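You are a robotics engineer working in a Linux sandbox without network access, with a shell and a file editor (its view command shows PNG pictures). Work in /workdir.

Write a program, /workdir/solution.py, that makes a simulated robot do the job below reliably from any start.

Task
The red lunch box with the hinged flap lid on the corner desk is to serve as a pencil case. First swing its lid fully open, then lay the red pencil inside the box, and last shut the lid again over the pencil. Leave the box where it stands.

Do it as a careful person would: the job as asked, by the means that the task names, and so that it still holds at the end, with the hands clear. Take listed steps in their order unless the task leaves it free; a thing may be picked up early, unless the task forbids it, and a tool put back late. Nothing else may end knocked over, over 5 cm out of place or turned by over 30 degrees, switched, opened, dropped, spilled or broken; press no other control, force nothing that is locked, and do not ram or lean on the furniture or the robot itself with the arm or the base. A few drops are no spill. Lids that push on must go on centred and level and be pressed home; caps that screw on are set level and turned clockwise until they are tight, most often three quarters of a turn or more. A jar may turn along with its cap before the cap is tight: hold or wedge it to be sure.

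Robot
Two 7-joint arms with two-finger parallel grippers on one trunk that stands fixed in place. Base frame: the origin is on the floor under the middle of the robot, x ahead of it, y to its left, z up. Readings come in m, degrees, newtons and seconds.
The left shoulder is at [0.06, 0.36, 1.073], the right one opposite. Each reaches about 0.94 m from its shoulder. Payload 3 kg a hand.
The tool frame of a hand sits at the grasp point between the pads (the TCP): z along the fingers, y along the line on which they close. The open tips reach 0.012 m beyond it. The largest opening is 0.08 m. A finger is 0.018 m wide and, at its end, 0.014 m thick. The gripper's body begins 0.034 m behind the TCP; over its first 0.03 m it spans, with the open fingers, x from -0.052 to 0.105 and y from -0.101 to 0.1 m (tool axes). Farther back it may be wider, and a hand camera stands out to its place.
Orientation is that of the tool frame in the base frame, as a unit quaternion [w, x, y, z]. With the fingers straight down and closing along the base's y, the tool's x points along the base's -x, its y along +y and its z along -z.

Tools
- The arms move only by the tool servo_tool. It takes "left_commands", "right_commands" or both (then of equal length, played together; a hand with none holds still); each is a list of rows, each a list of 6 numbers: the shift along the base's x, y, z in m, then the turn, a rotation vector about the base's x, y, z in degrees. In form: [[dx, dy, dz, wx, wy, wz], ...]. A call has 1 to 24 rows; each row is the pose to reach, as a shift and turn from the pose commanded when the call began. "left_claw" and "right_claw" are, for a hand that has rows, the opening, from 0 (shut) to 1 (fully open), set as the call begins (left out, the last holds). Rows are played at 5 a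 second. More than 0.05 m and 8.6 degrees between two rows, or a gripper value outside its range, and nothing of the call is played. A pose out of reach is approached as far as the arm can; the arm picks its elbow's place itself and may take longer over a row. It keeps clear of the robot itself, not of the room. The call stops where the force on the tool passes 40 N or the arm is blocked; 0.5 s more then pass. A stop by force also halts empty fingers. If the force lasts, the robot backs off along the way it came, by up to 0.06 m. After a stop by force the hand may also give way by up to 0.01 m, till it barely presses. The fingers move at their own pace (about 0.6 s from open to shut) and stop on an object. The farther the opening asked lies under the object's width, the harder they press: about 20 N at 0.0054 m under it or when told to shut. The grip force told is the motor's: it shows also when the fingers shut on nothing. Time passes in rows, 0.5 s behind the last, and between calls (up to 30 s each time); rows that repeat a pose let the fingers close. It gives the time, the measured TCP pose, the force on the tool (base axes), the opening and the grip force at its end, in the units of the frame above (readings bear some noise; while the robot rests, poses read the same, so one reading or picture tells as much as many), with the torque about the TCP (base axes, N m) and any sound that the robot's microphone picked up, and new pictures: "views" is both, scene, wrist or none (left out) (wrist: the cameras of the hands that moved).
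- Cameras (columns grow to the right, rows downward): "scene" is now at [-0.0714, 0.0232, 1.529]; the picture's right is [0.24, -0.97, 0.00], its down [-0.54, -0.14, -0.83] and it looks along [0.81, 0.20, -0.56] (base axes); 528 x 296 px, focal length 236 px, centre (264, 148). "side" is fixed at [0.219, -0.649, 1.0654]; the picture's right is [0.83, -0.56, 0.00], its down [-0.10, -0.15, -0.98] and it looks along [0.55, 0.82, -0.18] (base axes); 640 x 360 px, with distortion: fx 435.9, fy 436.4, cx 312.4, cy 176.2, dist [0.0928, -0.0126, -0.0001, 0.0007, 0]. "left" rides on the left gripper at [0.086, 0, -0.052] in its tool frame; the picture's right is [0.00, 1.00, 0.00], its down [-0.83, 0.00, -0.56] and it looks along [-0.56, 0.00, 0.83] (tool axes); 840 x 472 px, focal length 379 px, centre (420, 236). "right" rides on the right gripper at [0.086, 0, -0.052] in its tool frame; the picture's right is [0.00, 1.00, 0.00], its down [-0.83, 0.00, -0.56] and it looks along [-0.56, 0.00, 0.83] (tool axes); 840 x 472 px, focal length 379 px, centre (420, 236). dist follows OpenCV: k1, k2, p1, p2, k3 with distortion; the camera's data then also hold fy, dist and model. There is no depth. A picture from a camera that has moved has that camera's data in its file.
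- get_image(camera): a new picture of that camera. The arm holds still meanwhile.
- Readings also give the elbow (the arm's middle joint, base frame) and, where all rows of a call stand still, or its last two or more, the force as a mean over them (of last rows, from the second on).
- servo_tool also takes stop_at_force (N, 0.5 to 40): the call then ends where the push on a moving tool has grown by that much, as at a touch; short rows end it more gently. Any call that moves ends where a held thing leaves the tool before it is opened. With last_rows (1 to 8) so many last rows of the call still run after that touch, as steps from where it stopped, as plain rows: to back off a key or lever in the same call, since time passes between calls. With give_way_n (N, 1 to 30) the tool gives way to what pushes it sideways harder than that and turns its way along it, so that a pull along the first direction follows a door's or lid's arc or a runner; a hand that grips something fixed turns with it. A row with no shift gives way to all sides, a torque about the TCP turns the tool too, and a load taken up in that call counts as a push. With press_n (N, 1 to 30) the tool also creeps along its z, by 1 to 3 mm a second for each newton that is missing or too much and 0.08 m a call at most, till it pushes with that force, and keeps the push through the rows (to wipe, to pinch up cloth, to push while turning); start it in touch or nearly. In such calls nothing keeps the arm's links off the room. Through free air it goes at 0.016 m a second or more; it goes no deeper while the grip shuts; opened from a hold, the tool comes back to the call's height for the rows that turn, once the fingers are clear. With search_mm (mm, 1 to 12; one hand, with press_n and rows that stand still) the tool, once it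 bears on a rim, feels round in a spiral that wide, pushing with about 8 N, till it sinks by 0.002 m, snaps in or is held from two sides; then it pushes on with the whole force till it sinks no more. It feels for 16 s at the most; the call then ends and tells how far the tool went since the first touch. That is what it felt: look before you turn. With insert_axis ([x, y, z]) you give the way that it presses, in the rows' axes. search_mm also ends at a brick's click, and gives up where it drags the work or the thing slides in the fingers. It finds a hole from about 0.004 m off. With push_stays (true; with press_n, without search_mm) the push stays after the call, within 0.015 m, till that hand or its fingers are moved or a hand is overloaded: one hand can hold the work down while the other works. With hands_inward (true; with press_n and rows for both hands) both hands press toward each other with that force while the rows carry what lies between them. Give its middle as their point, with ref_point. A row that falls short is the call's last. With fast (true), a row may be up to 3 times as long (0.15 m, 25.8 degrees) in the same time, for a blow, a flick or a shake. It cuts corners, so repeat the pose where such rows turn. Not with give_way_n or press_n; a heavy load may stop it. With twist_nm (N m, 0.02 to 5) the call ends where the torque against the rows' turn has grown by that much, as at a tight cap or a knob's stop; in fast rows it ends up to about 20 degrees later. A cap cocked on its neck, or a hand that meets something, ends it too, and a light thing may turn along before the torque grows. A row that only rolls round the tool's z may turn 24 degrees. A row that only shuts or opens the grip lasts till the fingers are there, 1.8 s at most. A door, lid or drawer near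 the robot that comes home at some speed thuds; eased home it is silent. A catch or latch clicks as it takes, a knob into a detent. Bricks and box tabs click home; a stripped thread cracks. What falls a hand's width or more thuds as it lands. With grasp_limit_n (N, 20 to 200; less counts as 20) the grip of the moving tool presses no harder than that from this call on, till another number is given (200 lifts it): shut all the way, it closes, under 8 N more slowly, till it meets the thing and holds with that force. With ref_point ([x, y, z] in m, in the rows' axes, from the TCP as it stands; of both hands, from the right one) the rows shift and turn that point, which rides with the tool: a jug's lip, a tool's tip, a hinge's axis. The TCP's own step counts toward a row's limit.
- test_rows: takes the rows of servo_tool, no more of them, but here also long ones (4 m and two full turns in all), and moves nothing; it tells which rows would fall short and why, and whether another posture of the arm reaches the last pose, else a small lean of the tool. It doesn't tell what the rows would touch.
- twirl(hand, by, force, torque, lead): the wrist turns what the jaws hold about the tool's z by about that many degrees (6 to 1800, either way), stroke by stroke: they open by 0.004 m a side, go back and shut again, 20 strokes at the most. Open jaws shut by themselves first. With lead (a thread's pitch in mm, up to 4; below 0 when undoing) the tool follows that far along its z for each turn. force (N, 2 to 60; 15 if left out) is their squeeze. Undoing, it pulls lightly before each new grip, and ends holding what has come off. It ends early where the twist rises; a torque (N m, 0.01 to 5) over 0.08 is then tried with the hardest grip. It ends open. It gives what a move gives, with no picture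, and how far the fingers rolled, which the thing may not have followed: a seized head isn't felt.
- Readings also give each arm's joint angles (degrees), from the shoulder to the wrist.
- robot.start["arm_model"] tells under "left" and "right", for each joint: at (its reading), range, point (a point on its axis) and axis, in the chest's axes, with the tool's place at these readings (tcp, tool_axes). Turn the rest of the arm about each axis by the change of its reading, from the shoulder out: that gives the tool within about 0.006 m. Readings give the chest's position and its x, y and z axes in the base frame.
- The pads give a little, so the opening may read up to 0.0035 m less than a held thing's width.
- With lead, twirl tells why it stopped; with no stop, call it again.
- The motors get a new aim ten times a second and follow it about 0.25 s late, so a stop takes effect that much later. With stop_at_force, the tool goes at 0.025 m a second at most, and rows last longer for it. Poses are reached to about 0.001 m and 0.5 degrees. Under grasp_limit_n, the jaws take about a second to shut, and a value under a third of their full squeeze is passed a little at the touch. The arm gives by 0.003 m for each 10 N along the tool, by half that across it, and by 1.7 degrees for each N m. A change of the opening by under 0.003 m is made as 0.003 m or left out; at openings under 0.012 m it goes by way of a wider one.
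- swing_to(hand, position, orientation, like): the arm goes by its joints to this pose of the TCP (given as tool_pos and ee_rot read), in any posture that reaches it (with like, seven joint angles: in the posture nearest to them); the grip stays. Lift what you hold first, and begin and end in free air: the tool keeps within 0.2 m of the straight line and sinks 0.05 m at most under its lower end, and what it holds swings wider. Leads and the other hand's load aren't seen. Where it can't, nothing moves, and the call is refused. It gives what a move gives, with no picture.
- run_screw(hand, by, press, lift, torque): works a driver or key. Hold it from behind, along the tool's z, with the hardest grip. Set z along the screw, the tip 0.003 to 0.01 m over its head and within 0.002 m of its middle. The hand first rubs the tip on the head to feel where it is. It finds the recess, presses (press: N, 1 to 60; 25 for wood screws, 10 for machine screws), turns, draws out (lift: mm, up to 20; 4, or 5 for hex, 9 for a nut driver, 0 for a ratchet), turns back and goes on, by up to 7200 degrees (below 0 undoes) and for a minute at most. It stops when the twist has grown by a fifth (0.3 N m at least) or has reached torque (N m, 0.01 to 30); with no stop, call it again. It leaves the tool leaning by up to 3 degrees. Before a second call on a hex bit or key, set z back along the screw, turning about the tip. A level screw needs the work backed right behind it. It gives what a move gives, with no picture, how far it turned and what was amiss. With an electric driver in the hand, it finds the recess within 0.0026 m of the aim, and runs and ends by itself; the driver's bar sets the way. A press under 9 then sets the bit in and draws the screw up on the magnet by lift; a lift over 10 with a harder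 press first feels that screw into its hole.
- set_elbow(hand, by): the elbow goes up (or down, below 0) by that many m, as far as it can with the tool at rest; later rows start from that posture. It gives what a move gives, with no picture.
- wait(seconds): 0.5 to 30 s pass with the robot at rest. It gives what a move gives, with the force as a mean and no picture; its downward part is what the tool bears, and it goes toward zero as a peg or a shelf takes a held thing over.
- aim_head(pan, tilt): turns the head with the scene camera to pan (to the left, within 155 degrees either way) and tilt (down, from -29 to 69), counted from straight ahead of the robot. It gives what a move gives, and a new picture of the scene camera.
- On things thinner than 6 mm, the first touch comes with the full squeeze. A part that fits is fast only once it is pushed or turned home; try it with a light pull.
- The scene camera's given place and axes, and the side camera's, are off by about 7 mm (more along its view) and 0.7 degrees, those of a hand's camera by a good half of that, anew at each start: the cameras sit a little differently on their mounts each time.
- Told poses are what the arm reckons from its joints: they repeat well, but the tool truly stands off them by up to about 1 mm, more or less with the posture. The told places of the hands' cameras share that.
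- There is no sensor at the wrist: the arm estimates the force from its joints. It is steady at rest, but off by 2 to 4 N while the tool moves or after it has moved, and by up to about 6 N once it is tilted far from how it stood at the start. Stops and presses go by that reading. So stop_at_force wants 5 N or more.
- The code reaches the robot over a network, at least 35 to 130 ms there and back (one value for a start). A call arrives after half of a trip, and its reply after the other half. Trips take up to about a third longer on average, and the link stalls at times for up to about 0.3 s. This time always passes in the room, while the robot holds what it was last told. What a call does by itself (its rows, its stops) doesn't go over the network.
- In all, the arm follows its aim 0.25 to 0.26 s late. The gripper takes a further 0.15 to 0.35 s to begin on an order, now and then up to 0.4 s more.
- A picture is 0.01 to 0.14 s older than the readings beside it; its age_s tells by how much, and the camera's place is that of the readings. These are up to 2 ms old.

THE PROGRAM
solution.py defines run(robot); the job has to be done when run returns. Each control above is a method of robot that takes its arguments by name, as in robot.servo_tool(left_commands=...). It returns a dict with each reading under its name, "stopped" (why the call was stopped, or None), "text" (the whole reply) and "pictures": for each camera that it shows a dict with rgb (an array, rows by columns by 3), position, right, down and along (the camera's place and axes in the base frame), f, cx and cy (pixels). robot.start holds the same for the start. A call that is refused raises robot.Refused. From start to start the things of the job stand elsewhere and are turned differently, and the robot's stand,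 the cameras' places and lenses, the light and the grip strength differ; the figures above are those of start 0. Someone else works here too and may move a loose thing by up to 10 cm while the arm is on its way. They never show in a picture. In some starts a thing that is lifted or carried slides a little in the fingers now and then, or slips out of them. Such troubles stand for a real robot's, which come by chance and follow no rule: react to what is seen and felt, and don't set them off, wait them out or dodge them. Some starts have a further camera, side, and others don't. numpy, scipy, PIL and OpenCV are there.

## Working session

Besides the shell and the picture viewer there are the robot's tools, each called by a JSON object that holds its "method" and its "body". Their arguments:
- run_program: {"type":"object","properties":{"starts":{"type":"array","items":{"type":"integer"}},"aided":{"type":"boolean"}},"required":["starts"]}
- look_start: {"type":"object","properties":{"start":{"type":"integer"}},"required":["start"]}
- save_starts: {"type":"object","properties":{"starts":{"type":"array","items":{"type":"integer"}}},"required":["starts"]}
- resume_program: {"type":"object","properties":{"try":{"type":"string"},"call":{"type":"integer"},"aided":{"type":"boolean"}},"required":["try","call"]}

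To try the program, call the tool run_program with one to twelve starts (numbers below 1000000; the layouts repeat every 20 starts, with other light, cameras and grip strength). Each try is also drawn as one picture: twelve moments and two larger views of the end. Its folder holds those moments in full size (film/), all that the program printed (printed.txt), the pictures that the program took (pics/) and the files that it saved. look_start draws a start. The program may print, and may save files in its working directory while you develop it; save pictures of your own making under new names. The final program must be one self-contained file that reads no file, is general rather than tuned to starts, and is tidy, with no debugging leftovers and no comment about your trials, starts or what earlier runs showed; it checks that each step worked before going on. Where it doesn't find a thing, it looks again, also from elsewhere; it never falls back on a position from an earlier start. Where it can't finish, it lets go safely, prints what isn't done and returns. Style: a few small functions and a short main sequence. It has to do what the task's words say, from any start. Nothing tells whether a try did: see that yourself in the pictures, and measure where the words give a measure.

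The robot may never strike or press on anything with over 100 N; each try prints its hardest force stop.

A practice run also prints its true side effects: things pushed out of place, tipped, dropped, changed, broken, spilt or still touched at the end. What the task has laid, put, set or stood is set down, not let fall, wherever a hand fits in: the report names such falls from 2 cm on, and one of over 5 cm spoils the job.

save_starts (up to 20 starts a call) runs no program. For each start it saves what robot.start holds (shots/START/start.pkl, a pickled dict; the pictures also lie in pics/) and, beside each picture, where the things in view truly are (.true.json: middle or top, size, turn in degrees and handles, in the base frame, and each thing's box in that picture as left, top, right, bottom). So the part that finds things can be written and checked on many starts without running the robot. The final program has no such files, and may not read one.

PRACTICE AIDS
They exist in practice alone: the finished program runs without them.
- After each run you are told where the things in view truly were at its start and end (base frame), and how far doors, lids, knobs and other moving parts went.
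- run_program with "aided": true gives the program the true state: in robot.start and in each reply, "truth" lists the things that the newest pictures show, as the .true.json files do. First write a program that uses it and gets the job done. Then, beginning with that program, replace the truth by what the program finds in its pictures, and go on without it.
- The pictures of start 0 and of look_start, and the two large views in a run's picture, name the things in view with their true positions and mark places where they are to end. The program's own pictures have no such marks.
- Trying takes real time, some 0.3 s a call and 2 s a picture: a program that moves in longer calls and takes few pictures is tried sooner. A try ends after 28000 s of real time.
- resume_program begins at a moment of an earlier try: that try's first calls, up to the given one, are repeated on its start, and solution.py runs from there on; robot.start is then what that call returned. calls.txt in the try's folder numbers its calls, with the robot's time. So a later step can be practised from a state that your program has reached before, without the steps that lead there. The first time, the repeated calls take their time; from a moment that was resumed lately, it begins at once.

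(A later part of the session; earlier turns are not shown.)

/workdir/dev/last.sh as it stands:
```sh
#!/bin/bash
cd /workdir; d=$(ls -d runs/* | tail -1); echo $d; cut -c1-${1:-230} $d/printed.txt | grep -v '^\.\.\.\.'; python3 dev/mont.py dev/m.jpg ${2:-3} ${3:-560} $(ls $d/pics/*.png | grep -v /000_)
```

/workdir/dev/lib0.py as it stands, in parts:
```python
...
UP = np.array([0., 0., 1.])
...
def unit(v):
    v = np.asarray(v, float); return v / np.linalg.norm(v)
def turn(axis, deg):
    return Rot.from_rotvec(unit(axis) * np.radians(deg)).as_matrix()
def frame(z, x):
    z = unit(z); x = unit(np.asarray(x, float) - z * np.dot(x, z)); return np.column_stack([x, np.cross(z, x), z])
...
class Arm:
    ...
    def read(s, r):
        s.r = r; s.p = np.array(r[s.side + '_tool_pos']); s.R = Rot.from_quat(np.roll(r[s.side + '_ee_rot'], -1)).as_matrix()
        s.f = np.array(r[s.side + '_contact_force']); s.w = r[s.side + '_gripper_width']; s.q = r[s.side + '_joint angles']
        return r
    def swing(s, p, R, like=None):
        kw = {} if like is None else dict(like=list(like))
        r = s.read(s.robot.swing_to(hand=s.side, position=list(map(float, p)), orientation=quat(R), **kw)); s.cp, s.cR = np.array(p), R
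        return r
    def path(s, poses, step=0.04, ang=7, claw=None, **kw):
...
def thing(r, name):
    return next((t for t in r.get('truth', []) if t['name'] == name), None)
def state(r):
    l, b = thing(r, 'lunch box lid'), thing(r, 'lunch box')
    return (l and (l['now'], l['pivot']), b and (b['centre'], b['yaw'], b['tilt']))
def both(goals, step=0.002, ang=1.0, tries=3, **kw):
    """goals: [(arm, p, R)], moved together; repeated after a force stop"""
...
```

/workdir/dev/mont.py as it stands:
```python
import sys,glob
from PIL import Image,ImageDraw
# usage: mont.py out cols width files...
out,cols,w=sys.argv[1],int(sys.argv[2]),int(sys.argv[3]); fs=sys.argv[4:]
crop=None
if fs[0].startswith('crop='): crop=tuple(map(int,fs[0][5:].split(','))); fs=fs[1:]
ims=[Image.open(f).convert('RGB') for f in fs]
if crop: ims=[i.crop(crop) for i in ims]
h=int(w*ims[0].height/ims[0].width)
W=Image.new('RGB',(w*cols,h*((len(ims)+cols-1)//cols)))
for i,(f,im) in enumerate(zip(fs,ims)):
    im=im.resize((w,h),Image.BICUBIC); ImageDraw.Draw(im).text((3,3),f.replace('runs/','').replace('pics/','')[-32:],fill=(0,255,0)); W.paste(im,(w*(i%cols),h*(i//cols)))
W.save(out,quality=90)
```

```bash
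cd /workdir; bash dev/last.sh 260 2 800
```

```text
runs/021_start19
   !! stopped in row 10 (right hand): the force on the tool changed by as mu []
palm Lf [-0.1 -0.2  0.3] Lz 1.1164 Rf [-0.5  1.   0.6] T [ 0.06 -0.02 -0.18] Rz 0.7595/0.7595 w 0.0801 -0.0 ([0.702, -0.104, 0.752], -91.0, 0) []
grip Lf [-0.1 -0.2  0.3] Lz 1.1165 Rf [ 0.9  0.3 -1.4] T [ 0.05 -0.24 -0.29] Rz 0.7601/0.7605 w 0.0 -0.0 ([0.707, -0.106, 0.752], -86.0, 0) []
near Lf [-1.   0.1  0.6] Lz 0.7828 Rf [ 1.2  0.2 -1.1] T [-0.14 -0.13 -0.1 ] Rz 0.7601/0.7605 w 0.0 -0.0 ([0.707, -0.106, 0.752], -86.0, 0) []
press Lf [-0.8  1.6 -0.9] Lz 0.7832 Rf [ 1.2  0.1 -1.1] T [-0.14 -0.12 -0.11] Rz 0.7601/0.7605 w 0.0 -0.0 ([0.707, -0.106, 0.752], -86.0, 0) []
press Lf [-0.8  0.9 -0.7] Lz 0.7835 Rf [ 1.2  0.3 -1.3] T [-0.13 -0.13 -0.1 ] Rz 0.7601/0.7605 w 0.0 -0.0 ([0.707, -0.106, 0.752], -86.0, 0) []
press Lf [-0.8  0.6 -0.8] Lz 0.7832 Rf [ 1.2  0.2 -1.1] T [-0.14 -0.13 -0.09] Rz 0.7601/0.7605 w 0.0 -0.0 ([0.707, -0.106, 0.752], -86.0, 0) []
press Lf [-1.1  0.4 -0.6] Lz 0.7832 Rf [ 1.1  0.4 -1.2] T [-0.11 -0.12 -0.1 ] Rz 0.7601/0.7605 w 0.0 -0.0 ([0.707, -0.106, 0.752], -86.0, 0) []
press Lf [-1.1  1.7 -0.1] Lz 0.7834 Rf [ 1.2  0.1 -1.1] T [-0.14 -0.12 -0.1 ] Rz 0.7601/0.7605 w 0.0 -0.0 ([0.708, -0.108, 0.752], -86.0, 0) []
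press Lf [-0.8  2.   0.2] Lz 0.7826 Rf [ 1.2  0.3 -1.2] T [-0.13 -0.13 -0.1 ] Rz 0.7601/0.7605 w 0.0 -0.0 ([0.708, -0.11, 0.752], -86.0, 0) []
press Lf [-0.3  1.6  0.1] Lz 0.7836 Rf [ 1.3  0.3 -1.1] T [-0.13 -0.14 -0.1 ] Rz 0.7601/0.7605 w 0.0 -0.0 ([0.708, -0.112, 0.752], -86.0, 0) []
press Lf [-0.3  2.1  0.5] Lz 0.7835 Rf [ 1.3  0.3 -1. ] T [-0.12 -0.14 -0.09] Rz 0.7601/0.7605 w 0.0 -0.0 ([0.708, -0.114, 0.752], -85.0, 0) []
press Lf [-0.   2.3  0.3] Lz 0.7833 Rf [ 1.3  0.2 -1.1] T [-0.16 -0.13 -0.1 ] Rz 0.7601/0.7605 w 0.0 -0.0 ([0.708, -0.116, 0.752], -85.0, 0) []
press Lf [-0.6  2.   0.3] Lz 0.7835 Rf [ 1.1  0.3 -1.1] T [-0.12 -0.12 -0.11] Rz 0.7601/0.7605 w 0.0 -0.0 ([0.709, -0.118, 0.752], -85.0, 0) []
press Lf [-0.8  1.8  0.3] Lz 0.7833 Rf [ 1.2  0.2 -1.1] T [-0.13 -0.13 -0.1 ] Rz 0.7601/0.7605 w 0.0 -0.0 ([0.709, -0.12, 0.752], -85.0, 0) []
press Lf [-1.1  1.8  0.2] Lz 0.7834 Rf [ 1.1  0.2 -1.1] T [-0.14 -0.11 -0.1 ] Rz 0.7601/0.7605 w 0.0 -0.0 ([0.709, -0.122, 0.752], -84.0, 0) []
press Lf [-1.4  1.9  0.2] Lz 0.7834 Rf [ 1.1  0.3 -1. ] T [-0.12 -0.11 -0.1 ] Rz 0.7601/0.7605 w 0.0 -0.0 ([0.709, -0.123, 0.752], -84.0, 0) []
press Lf [-1.5  2.   0.3] Lz 0.7831 Rf [ 1.3  0.3 -1.2] T [-0.13 -0.13 -0.09] Rz 0.7601/0.7605 w 0.0 -0.0 ([0.71, -0.125, 0.752], -84.0, 0) []
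press Lf [-1.5  2.3  0.6] Lz 0.7833 Rf [ 1.3  0.3 -1.2] T [-0.12 -0.13 -0.11] Rz 0.7601/0.7605 w 0.0 -0.0 ([0.71, -0.127, 0.752], -84.0, 0) []
press Lf [-1.9  2.8  0.4] Lz 0.7834 Rf [ 1.2  0.4 -1. ] T [-0.12 -0.13 -0.1 ] Rz 0.7601/0.7605 w 0.0 -0.0 ([0.71, -0.129, 0.752], -84.0, 0) []
press Lf [-1.4  2.9  0. ] Lz 0.7835 Rf [ 1.4  0.4 -1.2] T [-0.13 -0.14 -0.09] Rz 0.7601/0.7605 w 0.0 -0.0 ([0.71, -0.131, 0.752], -83.0, 0) []
press Lf [-1.4  2.   0. ] Lz 0.7832 Rf [ 1.2  0.4 -1.1] T [-0.11 -0.12 -0.09] Rz 0.7601/0.7605 w 0.0 -0.0 ([0.711, -0.133, 0.752], -83.0, 0) []
press Lf [-0.8  2.2  0.9] Lz 0.7836 Rf [ 1.3  0.4 -1.1] T [-0.12 -0.13 -0.1 ] Rz 0.7601/0.7605 w 0.0 -0.0 ([0.711, -0.135, 0.752], -83.0, 0) []
press Lf [0.1 2.7 1.3] Lz 0.7836 Rf [ 1.3 -0.4 -1.4] T [-0.14 -0.12 -0.11] Rz 0.7600/0.7605 w 0.0 -0.0 ([0.711, -0.136, 0.752], -82.0, 0) []
press Lf [-0.9  4.   0.9] Lz 0.7837 Rf [ 1.7 -2.  -1.6] T [-0.26 -0.11 -0.14] Rz 0.7600/0.7605 w 0.0 -0.0 ([0.711, -0.137, 0.752], -82.0, 0) []
press Lf [-0.6  5.7  1. ] Lz 0.7836 Rf [ 1.2 -4.1 -2. ] T [-0.42 -0.06 -0.2 ] Rz 0.7600/0.7605 w 0.0 -0.0 ([0.712, -0.138, 0.752], -82.0, 0) []
down Lf [-1.5  4.8  3. ] Lz 0.7811 Rf [ 1.5 -3.9 -2.4] T [-0.12 -0.13 -0.18] Rz 0.7598/0.7605 w 0.0 -0.0 ([0.712, -0.139, 0.752], -82.0, 0) []
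down Lf [-1.2  4.4  4.1] Lz 0.778 Rf [ 1.5 -3.9 -2.2] T [ 0.08 -0.25 -0.16] Rz 0.7598/0.7605 w 0.0 -0.0 ([0.713, -0.139, 0.752], -82.0, 0) []
down Lf [-1.8  4.2  5.3] Lz 0.7756 Rf [ 1.7 -3.7 -2.6] T [ 0.11 -0.23 -0.08] Rz 0.7596/0.7605 w 0.0 -0.0 ([0.713, -0.139, 0.752], -82.0, 0) []
   !! stopped in row 2 (left hand): the force on the tool passed i
down Lf [-2.7  4.4  4.1] Lz 0.7724 Rf [ 2.5 -4.5 -2.2] T [-0.03 -0.31 -0.26] Rz 0.7595/0.7605 w 0.0 -0.0 ([0.713, -0.139, 0.752], -82.0, 0) []
down Lf [-2.7  3.4  4.4] Lz 0.7697 Rf [ 2.8 -4.4 -2. ] T [-0.07 -0.39 -0.38] Rz 0.7595/0.7605 w 0.0 -0.0 ([0.713, -0.139, 0.752], -82.0, 0) []
down Lf [-2.9  2.9  3.6] Lz 0.7666 Rf [ 2.5 -3.3 -1.7] T [-0.16 -0.34 -0.37] Rz 0.7595/0.7605 w 0.0 -0.0 ([0.713, -0.139, 0.752], -82.0, 0) []
open 0.4 Lf [-3.   2.9  2. ] Lz 0.7634 Rf [ 2.1 -2.8 -1. ] T [-0.21 -0.26 -0.16] Rz 0.7607/0.7616 w 0.0 -0.0 ([0.713, -0.139, 0.752], -82.0, 0) []
open 0.8 Lf [-3.1  2.6  2. ] Lz 0.7631 Rf [ 2.5 -2.9 -0.5] T [-0.12 -0.3  -0.06] Rz 0.7619/0.7627 w 0.0 -0.0 ([0.713, -0.139, 0.752], -82.0, 0) []
open 1.2 Lf [-2.1  1.1  0.8] Lz 0.7616 Rf [ 1.3 -0.7 -0.3] T [-0.25 -0.24 -0.31] Rz 0.7636/0.7638 w 0.0 -0.0 ([0.713, -0.139, 0.752], -82.0, 0) []
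open 1.6 Lf [-1.8  0.9  1. ] Lz 0.7607 Rf [ 0.7 -0.1 -0.7] T [-0.26 -0.17 -0.24] Rz 0.7650/0.7649 w 0.0 -0.0 ([0.713, -0.14, 0.752], -82.0, 0) []
open 2.0 Lf [-1.9  0.6  1.4] Lz 0.7597 Rf [ 1.   0.2 -1.4] T [-0.22 -0.09 -0.24] Rz 0.7659/0.7661 w 0.0 -0.0 ([0.713, -0.14, 0.752], -82.0, 0) []
open 2.4 Lf [-1.9  0.1  1.6] Lz 0.7589 Rf [ 1.2 -0.  -1.4] T [-0.18 -0.19 -0.33] Rz 0.7670/0.7672 w 0.0 -0.0 ([0.713, -0.139, 0.752], -82.0, 0) []
open 2.8 Lf [-1.9 -0.1  1.8] Lz 0.7579 Rf [ 0.7 -0.1 -1.4] T [-0.06 -0.15 -0.1 ] Rz 0.7680/0.7683 w 0.0 -0.0 ([0.713, -0.139, 0.752], -82.0, 0) []
open 3.2 Lf [-1.6 -0.3  1.9] Lz 0.7568 Rf [ 1.2  0.1 -1.4] T [-0.03 -0.16 -0.06] Rz 0.7687/0.7694 w 0.0 -0.0 ([0.713, -0.139, 0.752], -82.0, 0) []
open 3.6 Lf [-1.4 -0.3  2.2] Lz 0.7558 Rf [ 0.7  0.2 -1.5] T [-0.08 -0.15 -0.15] Rz 0.7701/0.7705 w 0.0 -0.0 ([0.713, -0.139, 0.752], -82.0, 0) []
open 4.0 Lf [-1.5 -0.2  1.9] Lz 0.7549 Rf [ 1.3  0.5 -0.7] T [-0.22 -0.29 -0.21] Rz 0.7710/0.7716 w 0.0 -0.0 ([0.713, -0.139, 0.752], -82.0, 0) []
open 4.4 Lf [-1.7 -0.3  2. ] Lz 0.7539 Rf [ 1.1  0.6 -0.4] T [ 0.03 -0.21 -0.08] Rz 0.7722/0.7727 w 0.0 -0.0 ([0.713, -0.139, 0.752], -82.0, 0) []
open 4.8 Lf [-1.7 -0.3  1.9] Lz 0.7524 Rf [ 0.3  0.5 -0.8] T [ 0.04 -0.2  -0.22] Rz 0.7736/0.7738 w 0.0 -0.0 ([0.713, -0.139, 0.752], -82.0, 0) []
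open 5.2 Lf [-1.7 -0.5  1.5] Lz 0.7513 Rf [-0.2  0.8 -1.6] T [ 0.02 -0.14 -0.16] Rz 0.7745/0.7750 w 0.0 -0.0 ([0.713, -0.139, 0.752], -82.0, 0) []
open 5.6 Lf [-1.8 -0.3  1.6] Lz 0.7515 Rf [-0.6  1.2 -2. ] T [ 0.16 -0.15 -0.27] Rz 0.7752/0.7761 w 0.0 -0.0 ([0.713, -0.139, 0.752], -82.0, 0) []
open 6.0 Lf [-1.7 -0.3  1.4] Lz 0.7499 Rf [-0.6  1.4 -1.5] T [ 0.19  0.02 -0.15] Rz 0.7767/0.7772 w 0.0 -0.0 ([0.713, -0.139, 0.752], -82.0, 0) []
open 6.4 Lf [-1.5 -0.5  1.4] Lz 0.7489 Rf [-0.9  0.6 -0.9] T [-0.08  0.14 -0.12] Rz 0.7783/0.7783 w 0.0 -0.0 ([0.713, -0.139, 0.752], -82.0, 0) []
open 6.8 Lf [-1.6 -0.7  1.1] Lz 0.7482 Rf [-0.6  0.6 -1.6] T [ 0.05  0.19 -0.22] Rz 0.7793/0.7794 w 0.0 -0.0 ([0.713, -0.139, 0.752], -82.0, 0) []
open 7.2 Lf [-1.8 -0.7  1.4] Lz 0.7471 Rf [-0.7  1.  -1.9] T [ 0.19  0.08 -0.16] Rz 0.7802/0.7805 w 0.0 -0.0 ([0.713, -0.139, 0.752], -82.0, 0) []
t: 64.0
left_tool_pos: [0.7251, -0.0255, 0.7471]
left_ee_rot: [-0.271, -0.646, 0.661, -0.268]
left_contact_force: [1.8, -0.8, 1.4]
left_wrist_torque: [0.18, -0.04, -0.36]
left_gripper_width: 0.0801
left_finger_force: 0.0
left_joint angles: [11.6, 65.0, 18.6, 74.2, 46.2, 37.0, 69.7]
left_elbow: [0.368, 0.2701, 1.136]
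right_tool_pos: [0.6187, -0.1033, 0.7802]
right_ee_rot: [-0.062, 0.014, 0.998, 0.002]
right_contact_force: [0.7, 1.0, -1.9]
right_wrist_torque: [-0.19, 0.09, -0.16]
right_gripper_width: 0.0
right_finger_force: 32.0
right_joint angles: [16.1, 39.8, 8.4, 106.0, -3.6, 41.1, 27.3]
right_elbow: [0.311, -0.2751, 1.2639]
left joints allow a turn about the tool's z of: [320.0, -50.0]
right joints allow a turn about the tool's z of: [120.0, -270.0]
chest position: [-0.0001, 0.0002, 1.0731]
chest axes: [[1.0, 0.0, 0.0], [0.0, 1.0, 0.0], [0.0, 0.0, 1.0]]
head pan, tilt: [14.7, 44.7]
stops so far: 1, the hardest at 40 N
off Lf [-1.4 -1.2  0.4] Lz 0.7573 Rf [-0.8  0.8 -1.9] T [ 0.17  0.11 -0.17] Rz 0.7802/0.7805 w 0.0 -0.0 ([0.713, -0.139, 0.752], -82.0, 0) []
arc Lf [-1.2 -0.8  0.8] Lz 0.7573 Rf [-0.5 -0.4 -1.9] T [-0.03  0.12 -0.03] Rz 0.8311/0.8316 w 0.0 -0.0 ([0.713, -0.139, 0.752], -82.0, 0) []
rel Lf [-1.3 -0.8  0.7] Lz 0.7571 Rf [-0.6 -0.4 -1.7] T [-0.04  0.12 -0.04] Rz 0.8309/0.8316 w 0.0795 -0.0 ([0.713, -0.139, 0.752], -82.0, 0) []
back Lf [-1.5 -1.4  0.5] Lz 0.7568 Rf [ 0.6  0.5 -2.1] T [0.03 0.06 0.06] Rz 0.8502/0.8516 w 0.0795 -0.0 ([0.713, -0.139, 0.752], -82.0, 0) []
wait Lf [-1.7 -1.2  0.8] Lz 0.7572 Rf [ 0.8  1.2 -2.1] T [0.04 0.01 0.01] Rz 0.8511/0.8516 w 0.0795 -0.0 ([0.713, -0.139, 0.752], -82.0, 0) []
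```

```bash
cd /workdir; ls; ls dev runs; cat dev/lib0.py; cat dev/e17.py; cat dev/last.sh
```

```text
dev
pics
runs
shots
solution.py
start0
dev:
cam.py
e1.py
e10.py
e11.py
e12.py
e13.py
e14.py
e15.py
e16.py
e17.py
e18.py
e19.py
e2.py
e3.py
e4.py
e5.py
e6.py
e7.py
e8.py
e9.py
last.sh
lib0.py
m.jpg
mont.py
scenes.png
sides.jpg
summ.py
t.py

runs:
002_start19
003_start19
004_start19
005_start19
006_start19
007_start19
008_start19
009_start19
010_start19
011_start19
012_start19
013_start19
014_start19
015_start19
016_start19
017_start19
018_start19
019_start19
020_start19
021_start19
import numpy as np, cv2, pickle
from scipy.spatial.transform import Rotation as Rot
UP = np.array([0., 0., 1.])
CAM_AT = np.array([0.086, 0, -0.052])
CAM_AXES = np.array([[0, 1, 0], [-0.8273, 0, -0.5618], [-0.5618, 0, 0.8273]]).T
def unit(v):
    v = np.asarray(v, float); return v / np.linalg.norm(v)
def turn(axis, deg):
    return Rot.from_rotvec(unit(axis) * np.radians(deg)).as_matrix()
def frame(z, x):
    z = unit(z); x = unit(np.asarray(x, float) - z * np.dot(x, z)); return np.column_stack([x, np.cross(z, x), z])
def quat(R):
    return np.roll(Rot.from_matrix(R).as_quat(), 1).tolist()
def cam_pose(eye, target, down):
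    a = unit(np.asarray(target) - eye); d = unit(np.asarray(down, float) - a * np.dot(down, a))
    R = np.column_stack([np.cross(d, a), d, a]) @ CAM_AXES.T
    R = Rot.from_matrix(R).as_matrix()
    return np.asarray(eye) - R @ CAM_AT, R
class Arm:
    def __init__(s, robot, side):
        s.robot, s.side = robot, side; s.read(robot.start); s.cp, s.cR = s.p, s.R
    def read(s, r):
        s.r = r; s.p = np.array(r[s.side + '_tool_pos']); s.R = Rot.from_quat(np.roll(r[s.side + '_ee_rot'], -1)).as_matrix()
        s.f = np.array(r[s.side + '_contact_force']); s.w = r[s.side + '_gripper_width']; s.q = r[s.side + '_joint angles']
        return r
    def swing(s, p, R, like=None):
        kw = {} if like is None else dict(like=list(like))
        r = s.read(s.robot.swing_to(hand=s.side, position=list(map(float, p)), orientation=quat(R), **kw)); s.cp, s.cR = np.array(p), R
        return r
    def path(s, poses, step=0.04, ang=7, claw=None, **kw):
        pts = []; p0, R0 = s.cp, s.cR
        for p, R in poses:
            p = np.asarray(p, float); w = Rot.from_matrix(R @ R0.T).as_rotvec()
            n = max(1, int(np.ceil(max(np.linalg.norm(p - p0) / step, np.degrees(np.linalg.norm(w)) / ang))))
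            pts += [(p0 + (p - p0) * k / n, Rot.from_rotvec(w * k / n).as_matrix() @ R0) for k in range(1, n + 1)]
            p0, R0 = p, R
        for i in range(0, len(pts), 24):
            ch = pts[i:i + 24]
            rows = [np.r_[p - s.cp, Rot.from_matrix(R @ s.cR.T).as_rotvec(degrees=True)].tolist() for p, R in ch]
            a = {s.side + '_commands': rows, **kw}
            if claw is not None: a[s.side + '_claw'] = claw
            r = s.read(s.robot.servo_tool(**a))
            if r['stopped'] or 'out of reach' in r['text']:
                print('   !!', str(r['stopped'])[:70], [l for l in r['text'].split('\n') if 'reach' in l])
                s.cp, s.cR = s.p, s.R; return r
            s.cp, s.cR = ch[-1]
        return r
    def go(s, p, R=None, **kw):
        return s.path([(p, s.cR if R is None else R)], **kw)
    def say(s, tag):
        print(tag, 't', s.r['t'], 'p', s.p, 'err', np.round((s.p - s.cp) * 1000, 1), 'f', s.f, 'w', s.w, 'stop', s.r['stopped'], [l for l in s.r['text'].split('\n') if 'sound' in l or 'hear' in l or 'micro' in l], state(s.r))
def thing(r, name):
    return next((t for t in r.get('truth', []) if t['name'] == name), None)
def state(r):
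    l, b = thing(r, 'lunch box lid'), thing(r, 'lunch box')
    return (l and (l['now'], l['pivot']), b and (b['centre'], b['yaw'], b['tilt']))
def both(goals, step=0.002, ang=1.0, tries=3, **kw):
    """goals: [(arm, p, R)], moved together; repeated after a force stop"""
    for k in range(tries):
        n = 1
        for s, p, R in goals:
            n = max(n, int(np.ceil(max(np.linalg.norm(p - s.cp) / step, np.degrees(Rot.from_matrix(R @ s.cR.T).magnitude()) / ang))))
        n = min(n, 24); a = dict(kw)
        for s, p, R in goals:
            d = np.r_[p - s.cp, Rot.from_matrix(R @ s.cR.T).as_rotvec(degrees=True)]
            a[s.side + '_commands'] = [(d * i / n).tolist() for i in range(1, n + 1)]
        r = goals[0][0].robot.servo_tool(**a)
        bad = r['stopped'] or 'out of reach' in r['text']
        for s, p, R in goals:
            s.read(r); s.cp, s.cR = (s.p, s.R) if bad else (p, R)
        if not bad: break
        print('   !!', str(r['stopped'])[:60])
    return r
def run(robot):
    L, A = Arm(robot, 'left'), Arm(robot, 'right')
    lid = thing(robot.start, 'lunch box lid')
    piv = np.array(lid['pivot']); h = np.array(lid['handles'][0]); n = unit((h - piv) * [1, 1, 0]); a = -np.cross(UP, n)
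    B = np.array([n, a, UP]); ax = np.cross(n, UP)
    def tilted(u, deg): return frame(u * np.sin(np.radians(deg)) - UP * np.cos(np.radians(deg)), UP)
    def say(t, r):
        L.read(r); A.read(r); s = state(r)
        print(t, 'Lf', np.round(B @ L.f, 1), 'Lz', L.p[2], 'Rf', np.round(B @ A.f, 1), 'T', np.round(B @ np.array(r['right_wrist_torque']), 2), 'Rz', A.p[2], 'w', A.w, s[0] and s[0][0], s[1], [l for l in r['text'].split('\n') if 'click' in l or 'thud' in l or 'reach' in l or 'short' in l])
    R0 = turn(ax, 3) @ frame(-UP, n)
    p0 = h + n * .007; p0[2] = .770
    A.go(p0 + n * .01 + UP * .1, R0)
    A.go(p0 + n * .01, R0, step=.02)
    A.go(p0, R0, step=.003)
    say('grip', A.path([(p0, R0)] * 6, claw=0, grasp_limit_n=200))
    q = piv + n * .092 + a * .120; q[2] = .783; Rq = tilted(-a, 45)
    L.go(L.p * [1, 1, 0] + [-.1, 0, .98], claw=0)
    L.swing(q + a * .07 + UP * .1, Rq)
    say('near', L.go(q + a * .015, step=.02))
    def pose(d, roll=0):
        T = turn(ax, d); return piv + T @ (p0 - piv), T @ R0
    def go(d): return both([(L, q, Rq), (A, *pose(d))])
    q = q - a * .006
    say('press', go(0))
    while L.f @ a < 6:
        q = q - a * .002; say('press', go(0))
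    while L.f[2] < 22 and q[2] > .76:
        q = q - UP * .004; say('down', go(0))
    for d in (.5, 1, 1.5, 2, 2.5, 3, 4, 5, 6, 7, 8, 10, 12):
        say('open %s' % d, go(d))
        if state(A.r)[1] and state(A.r)[1][2] > 9: break
    robot.get_image(camera='left'); robot.get_image(camera='right'); robot.get_image(camera='side')
    print('.' * 1500)
#!/bin/bash
cd /workdir; d=$(ls -d runs/* | tail -1); echo $d; cut -c1-${1:-230} $d/printed.txt | grep -v '^\.\.\.\.'; python3 dev/mont.py dev/m.jpg ${2:-3} ${3:-560} $(ls $d/pics/*.png | grep -v /000_)
```

```bash
cd /workdir; cut -c1-220 runs/019_start19/printed.txt | head -50; ls runs/019_start19 runs/019_start19/pics; cat runs/019_start19/calls.txt | cut -c1-100 | tail -30; cat shots/19/pics/000_scene.true.json | head -c 3500
```

```text
grip Lf [-0.5  0.  -0.1] Lz 1.1165 Rf [ 0.3  0.7 -1.4] T [ 0.24 -0.15 -0.22] Rz 0.7695 w 0.0519 0.0 ([0.701, -0.106, 0.752], -92.0, 0) []
near Lf [-2.1 -0.1  1.1] Lz 0.7832 Rf [-0.8  0.3 -1.4] T [ 0.06 -0.14 -0.07] Rz 0.7697 w 0.0435 0.0 ([0.701, -0.107, 0.755], -93.0, 3) []
press Lf [-1.3  5.2  0.7] Lz 0.7838 Rf [-0.9 -3.6 -1.8] T [-0.12 -0.09 -0.08] Rz 0.769 w 0.0435 0.0 ([0.702, -0.109, 0.755], -93.0, 3) []
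press Lf [-1.3  7.7  1. ] Lz 0.7835 Rf [-0.9 -5.5 -1.7] T [-0.05  0.02 -0.08] Rz 0.7688 w 0.0435 0.0 ([0.702, -0.111, 0.755], -93.0, 3) []
down Lf [-1.7  6.4  3. ] Lz 0.7803 Rf [-0.9 -4.8 -1.8] T [ 0.03 -0.11 -0.19] Rz 0.7686 w 0.0435 0.0 ([0.702, -0.111, 0.755], -93.0, 3) []
down Lf [0.4 6.2 9.9] Lz 0.7792 Rf [-1.1 -4.4 -1. ] T [ 0.17 -0.41 -0.41] Rz 0.7679 w 0.0435 0.1 ([0.702, -0.111, 0.755], -93.0, 2) []
down Lf [ 0.8  6.5 13.7] Lz 0.7784 Rf [-1.7 -4.1 -0.7] T [ 0.44 -0.48 -0.34] Rz 0.7674 w 0.0435 0.1 ([0.702, -0.111, 0.755], -93.0, 2) []
down Lf [ 2.2  6.3 20. ] Lz 0.7769 Rf [-2.5 -4.2 -1.7] T [ 0.55 -0.66 -0.56] Rz 0.7665 w 0.0435 0.2 ([0.702, -0.112, 0.754], -94.0, 2) []
   !! stopped in row 3 (left hand): the force on the tool passed i
down Lf [-1.8  5.9  2.5] Lz 0.7618 Rf [-1.  -5.6  1.9] T [-0.39  0.03 -0.59] Rz 0.7692 w 0.0435 2.5 ([0.703, -0.111, 0.752], -93.0, 0) []
down Lf [-0.9  6.   2.6] Lz 0.7581 Rf [-0.9 -5.4  1.9] T [-0.37  0.03 -0.6 ] Rz 0.7691 w 0.0435 2.5 ([0.703, -0.111, 0.752], -93.0, 1) []
open 0.5 Lf [-1.   6.1  2.5] Lz 0.758 Rf [-1.2 -5.1  0.5] T [-0.15  0.11 -0.53] Rz 0.7701 w 0.0435 2.6 ([0.703, -0.11, 0.752], -94.0, 1) []
open 1 Lf [-1.   6.5  2.4] Lz 0.7579 Rf [-0.8 -5.   0.3] T [-0.06 -0.05 -0.69] Rz 0.7708 w 0.0435 2.8 ([0.703, -0.11, 0.752], -93.0, 1) []
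open 1.5 Lf [-1.   6.   2.4] Lz 0.758 Rf [-1.2 -4.4 -0.4] T [-0.16  0.02 -0.4 ] Rz 0.7722 w 0.0435 3.3 ([0.703, -0.111, 0.753], -93.0, 1) []
open 2 Lf [-1.   6.4  2.3] Lz 0.7579 Rf [-0.9 -5.1 -0.2] T [-0.3   0.01 -0.45] Rz 0.7737 w 0.0435 3.8 ([0.703, -0.11, 0.753], -93.0, 1) []
open 2.5 Lf [-1.1  6.4  2.3] Lz 0.7579 Rf [ 0.4 -5.5  0.9] T [-0.27 -0.24 -0.48] Rz 0.7753 w 0.0435 4.3 ([0.703, -0.11, 0.753], -93.0, 1) []
open 3 Lf [-1.   6.   2.5] Lz 0.758 Rf [ 0.  -5.4  0.5] T [-0.23 -0.15 -0.63] Rz 0.7757 w 0.0435 4.6 ([0.703, -0.11, 0.753], -93.0, 1) []
open 4 Lf [-1.   6.   2.4] Lz 0.758 Rf [ 1.  -5.6  0.2] T [-0.37 -0.05 -0.56] Rz 0.7788 w 0.0435 5.7 ([0.703, -0.11, 0.753], -93.0, 1) []
open 5 Lf [-1.   5.8  2.5] Lz 0.758 Rf [ 1.5 -5.1  0.5] T [-0.24 -0.23 -0.44] Rz 0.7816 w 0.0435 6.0 ([0.703, -0.11, 0.754], -93.0, 1) []
open 6 Lf [-1.   5.8  2.5] Lz 0.758 Rf [ 1.4 -4.6  0.8] T [-0.12 -0.49 -0.42] Rz 0.784 w 0.0435 7.0 ([0.703, -0.111, 0.754], -93.0, 1) []
open 7 Lf [-1.1  5.7  2.4] Lz 0.758 Rf [ 2.1 -4.4  1.4] T [ 0.07 -0.23 -0.23] Rz 0.7871 w 0.0435 8.3 ([0.703, -0.11, 0.753], -93.0, 1) []
open 8 Lf [-1.   5.9  1.7] Lz 0.7579 Rf [ 1.6 -4.3  0.4] T [-0.01 -0.32 -0.35] Rz 0.7895 w 0.0435 8.9 ([0.703, -0.11, 0.754], -93.0, 1) []
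open 10 Lf [0.1 6.  1.1] Lz 0.758 Rf [ 2.5 -4.4 -0.7] T [-0.14 -0.27 -0.5 ] Rz 0.7951 w 0.0435 11.2 ([0.703, -0.11, 0.754], -93.0, 1) []
open 12 Lf [-0.7  6.1  0.3] Lz 0.7581 Rf [ 1.1 -5.9 -1. ] T [-0.15 -0.33 -0.51] Rz 0.8 w 0.0435 12.1 ([0.703, -0.11, 0.755], -93.0, 2) []
............................................................................................................................................................................................................................
runs/019_start19:
calls.txt
film
film.png
pics
printed.txt
solution.py

runs/019_start19/pics:
000_left.json
000_left.png
000_right.json
000_right.png
000_scene.json
000_scene.png
000_side.json
000_side.png
036_left.json
036_left.png
037_right.json
037_right.png
038_side.json
038_side.png
3 5.1 s servo_tool
4 7.3 s servo_tool
5 8.9 s servo_tool
6 11.4 s swing_to
7 13.2 s servo_tool
8 16.1 s servo_tool
9 17.1 s servo_tool
10 18.3 s servo_tool
11 19.5 s servo_tool
12 20.8 s servo_tool
13 22.0 s servo_tool
14 23.2 s servo_tool
15 25.2 s servo_tool
16 26.4 s servo_tool
17 27.2 s servo_tool
18 28.1 s servo_tool
19 28.9 s servo_tool
20 29.7 s servo_tool
21 30.5 s servo_tool
22 31.4 s servo_tool
23 32.4 s servo_tool
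24 33.4 s servo_tool
25 34.5 s servo_tool
26 35.5 s servo_tool
27 36.5 s servo_tool
28 37.8 s servo_tool
29 39.0 s servo_tool
30 39.1 s get_image
31 39.3 s get_image
32 39.4 s get_image
{"time_s": 0.0, "things": [{"name": "lunch box lid", "centre": [0.695, -0.105, 0.797], "handles": [[0.626, -0.103, 0.781]], "moves": "turns", "axis": [0.02, 1.0, 0.0], "pivot": [0.769, -0.107, 0.775], "now": -0.0, "shut_open": [0.0, 105.0], "box": [300, 139, 343, 166]}, {"name": "pencil", "centre": [0.551, 0.116, 0.734], "size": [0.142, 0.008, 0.007], "yaw": -130.0, "tilt": 0, "foot_top_z": [0.73, 0.738], "box": [265, 161, 283, 180]}, {"name": "fleece wrap", "centre": [0.77, -0.461, 0.79], "corners": [[0.554, -0.162, 0.704], [0.521, -0.209, 0.736], [0.999, -0.623, 0.945], [1.067, -0.541, 0.765]], "top_z": 1.022, "own_corners": [[1.067, -0.541, 0.765], [0.585, -0.187, 0.658], [0.689, -0.447, 0.42], [0.968, -0.583, 0.594]], "lies_open": 0.17, "box": [332, 126, 429, 206]}, {"name": "mug cover", "centre": [0.865, 0.179, 0.834], "size": [0.104, 0.104, 0.038], "yaw": 0.0, "tilt": 0, "foot_top_z": [0.815, 0.853], "box": [267, 114, 284, 125]}, {"name": "lunch box", "centre": [0.698, -0.105, 0.752], "size": [0.21, 0.138, 0.043], "yaw": -91.0, "tilt": 0, "foot_top_z": [0.73, 0.773], "box": [300, 156, 341, 171]}, {"name": "circuit sketch", "centre": [0.607, 0.164, 0.73], "corners": [[0.633, 0.27, 0.73], [0.499, 0.182, 0.73], [0.581, 0.058, 0.73], [0.714, 0.146, 0.73]], "top_z": 0.731, "own_corners": [[0.499, 0.182, 0.73], [0.581, 0.058, 0.73], [0.714, 0.146, 0.73], [0.633, 0.27, 0.73]], "lies_open": 1.0, "box": [250, 148, 286, 176]}, {"name": "timing sketch", "centre": [0.662, -0.068, 0.73], "corners": [[0.682, 0.084, 0.73], [0.532, 0.015, 0.731], [0.641, -0.221, 0.73], [0.791, -0.152, 0.73]], "top_z":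 0.731, "own_corners": [[0.641, -0.221, 0.73], [0.791, -0.152, 0.73], [0.682, 0.084, 0.73], [0.532, 0.015, 0.731]], "lies_open": 1.0, "box": [285, 152, 342, 178]}, {"name": "mug", "centre": [0.847, 0.182, 0.773], "size": [0.123, 0.084, 0.085], "yaw": 170.0, "tilt": 0, "foot_top_z": [0.73, 0.815], "handles": [[0.793, 0.192, 0.778]], "box": [268, 122, 283, 135]}, {"name": "memory card box", "centre": [0.719, 0.331, 0.741], "size": [0.055, 0.04, 0.014], "yaw": 20.0, "tilt": 0, "foot_top_z": [0.734, 0.748], "box": [241, 136, 248, 145]}, {"name": "silver first monitor", "centre": [0.975, 0.389, 1.245], "handles": [[0.644, 0.316, 1.254]], "moves": "turns", "axis": [0.0, 0.0, 1.0], "pivot": [0.963, 0.453, 1.254], "now": 0.0, "shut_open": [0.0, 25.0], "box": [225, 0, 254, 96]}, {"name": "test wire", "centre": [0.834, 0.184, 0.731], "corners": [[0.802, 0.268, 0.731], [0.776, 0.111, 0.731], [0.931, 0.046, 0.731], [0.967, 0.295, 0.731]], "top_z": 0.731, "box": [256, 122, 298, 143]}, {"name": "coaster", "centre": [0.719, 0.331, 0.732], "size": [0.084, 0.084, 0.004], "yaw": 0.0, "tilt": 0, "foot_top_z": [0.73, 0.734], "box": [237, 137, 252, 147]}, {"name": "pen", "centre": [0.871, -0.2, 0.734], "size": [0.142, 0.008, 0.007], "yaw": 0.0, "tilt": 0, "foot_top_z": [0.73, 0.737]}]}
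```

```bash
cd /workdir; python3 dev/mont.py dev/m.jpg 2 760 $(ls runs/019_start19/pics/*.png | grep -v /000_) shots/19/pics/000_scene.png
```

```text
(no output)
```

View /workdir/dev/m.jpg

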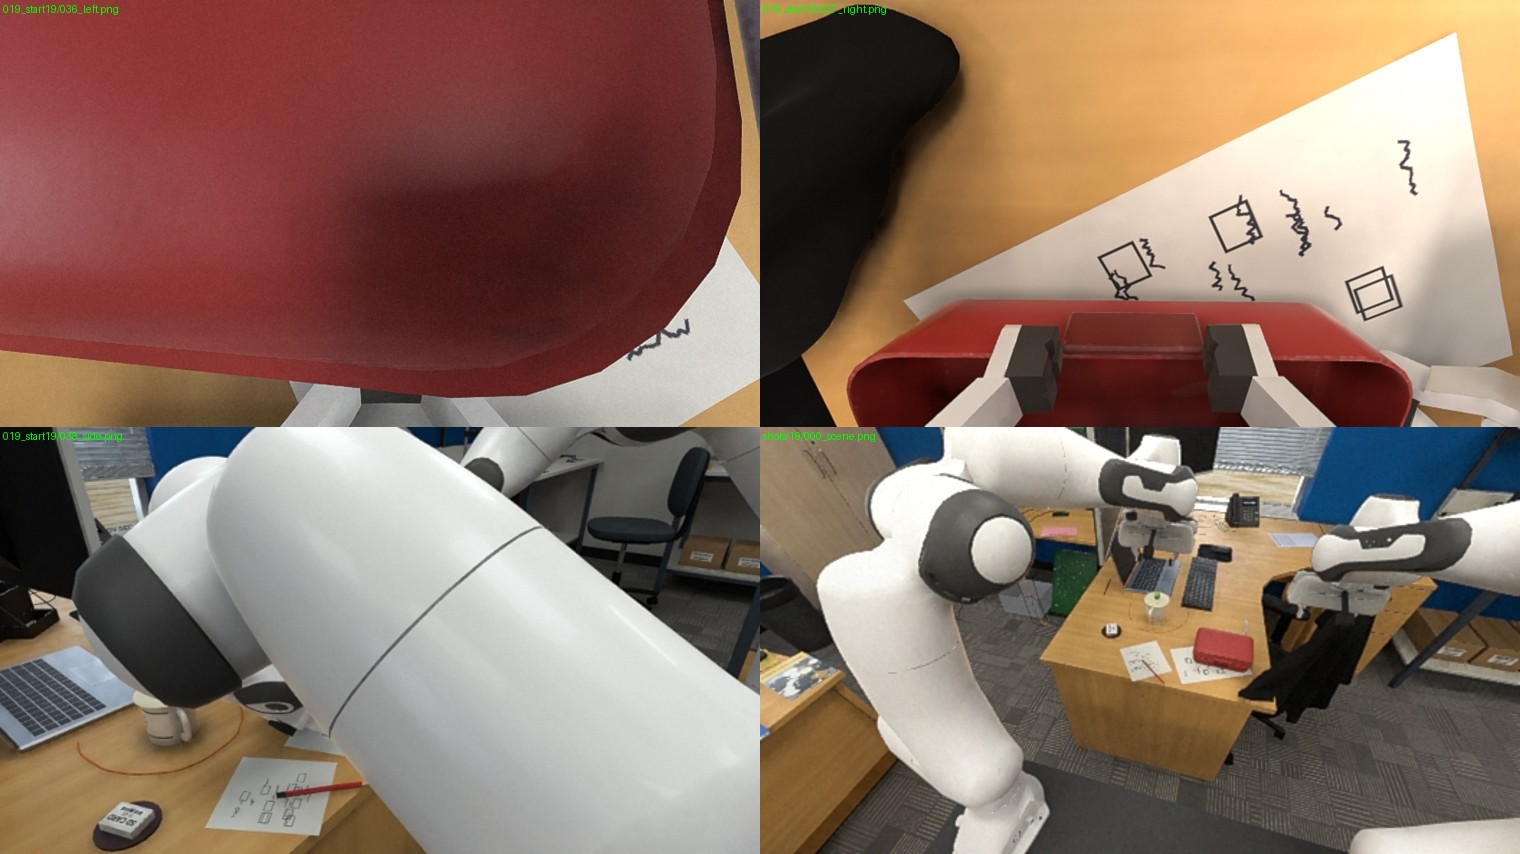

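```bash
cd /workdir; cat > dev/e20.py <<'EOF'
def run(robot):
    L, A = Arm(robot, 'left'), Arm(robot, 'right')
    lid = thing(robot.start, 'lunch box lid')
    piv = np.array(lid['pivot']); h = np.array(lid['handles'][0]); n = unit(np.cross(lid['axis'], UP)); n = n * np.sign(n @ (h - piv)); a = -np.cross(UP, n)
    B = np.array([n, a, UP]); ax = np.cross(n, UP)
    def tilted(u, deg): return frame(u * np.sin(np.radians(deg)) - UP * np.cos(np.radians(deg)), UP)
    def say(t, r):
        L.read(r); A.read(r); s = state(r)
        print(t, 'Lf', np.round(B @ L.f, 1), 'Lp', np.round(B @ (L.p - piv) * 1000, 1), 'Rf', np.round(B @ A.f, 1), 'T', np.round(B @ np.array(r['right_wrist_torque']), 2), 'Rp', np.round(B @ (A.p - piv) * 1000, 1), 'w', A.w, s[0] and s[0][0], s[1] and s[1][1:], [l for l in r['text'].split('\n') if 'click' in l or 'thud' in l or 'reach' in l or 'short' in l])
    ro = np.radians(8)
    R0 = frame(-UP * np.cos(ro) - a * np.sin(ro), n)
    p0 = h + n * .006 - a * .004; p0[2] = .7738
    A.go(p0 + n * .015 + UP * .1, R0)
    A.go(p0 + n * .015, R0, step=.02)
    say('at', A.go(p0, R0, step=.003))
    say('grip', A.path([(p0, R0)] * 6, claw=.064 / .08))
    q = piv + n * .092 + a * .120; q[2] = .783; Rq = tilted(-a, 50)
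    L.go(L.p * [1, 1, 0] + [-.1, 0, .98], claw=0)
    L.swing(q + a * .07 + UP * .1, Rq)
    say('near', L.go(q + a * .015, step=.02))
    def pose(d, roll=0):
        T = turn(ax, d); return piv + T @ (p0 - piv), T @ R0
    def go(d, **kw): return both([(L, q, Rq), (A, *pose(d))], **kw)
    q = q - a * .004
    say('press', go(0))
    while L.f @ a < 6:
        q = q - a * .002; say('press', go(0))
    while L.f[2] < 12 and q[2] > .76:
        q = q - UP * .003; say('down', go(0))
    say('squeeze', A.path([(p0, R0)] * 6, claw=0, grasp_limit_n=200))
    for d in (.5, 1, 1.5, 2, 2.5, 3, 3.5, 4, 5, 6, 7, 8, 10, 12):
        r = go(d); say('open %s' % d, r)
        if state(A.r)[1] and state(A.r)[1][2] > 9: break
    robot.get_image(camera='left'); robot.get_image(camera='right'); robot.get_image(camera='scene')
    print('.' * 1500)
EOF
cat dev/lib0.py dev/e20.py > solution.py
```

```text
(no output)
```

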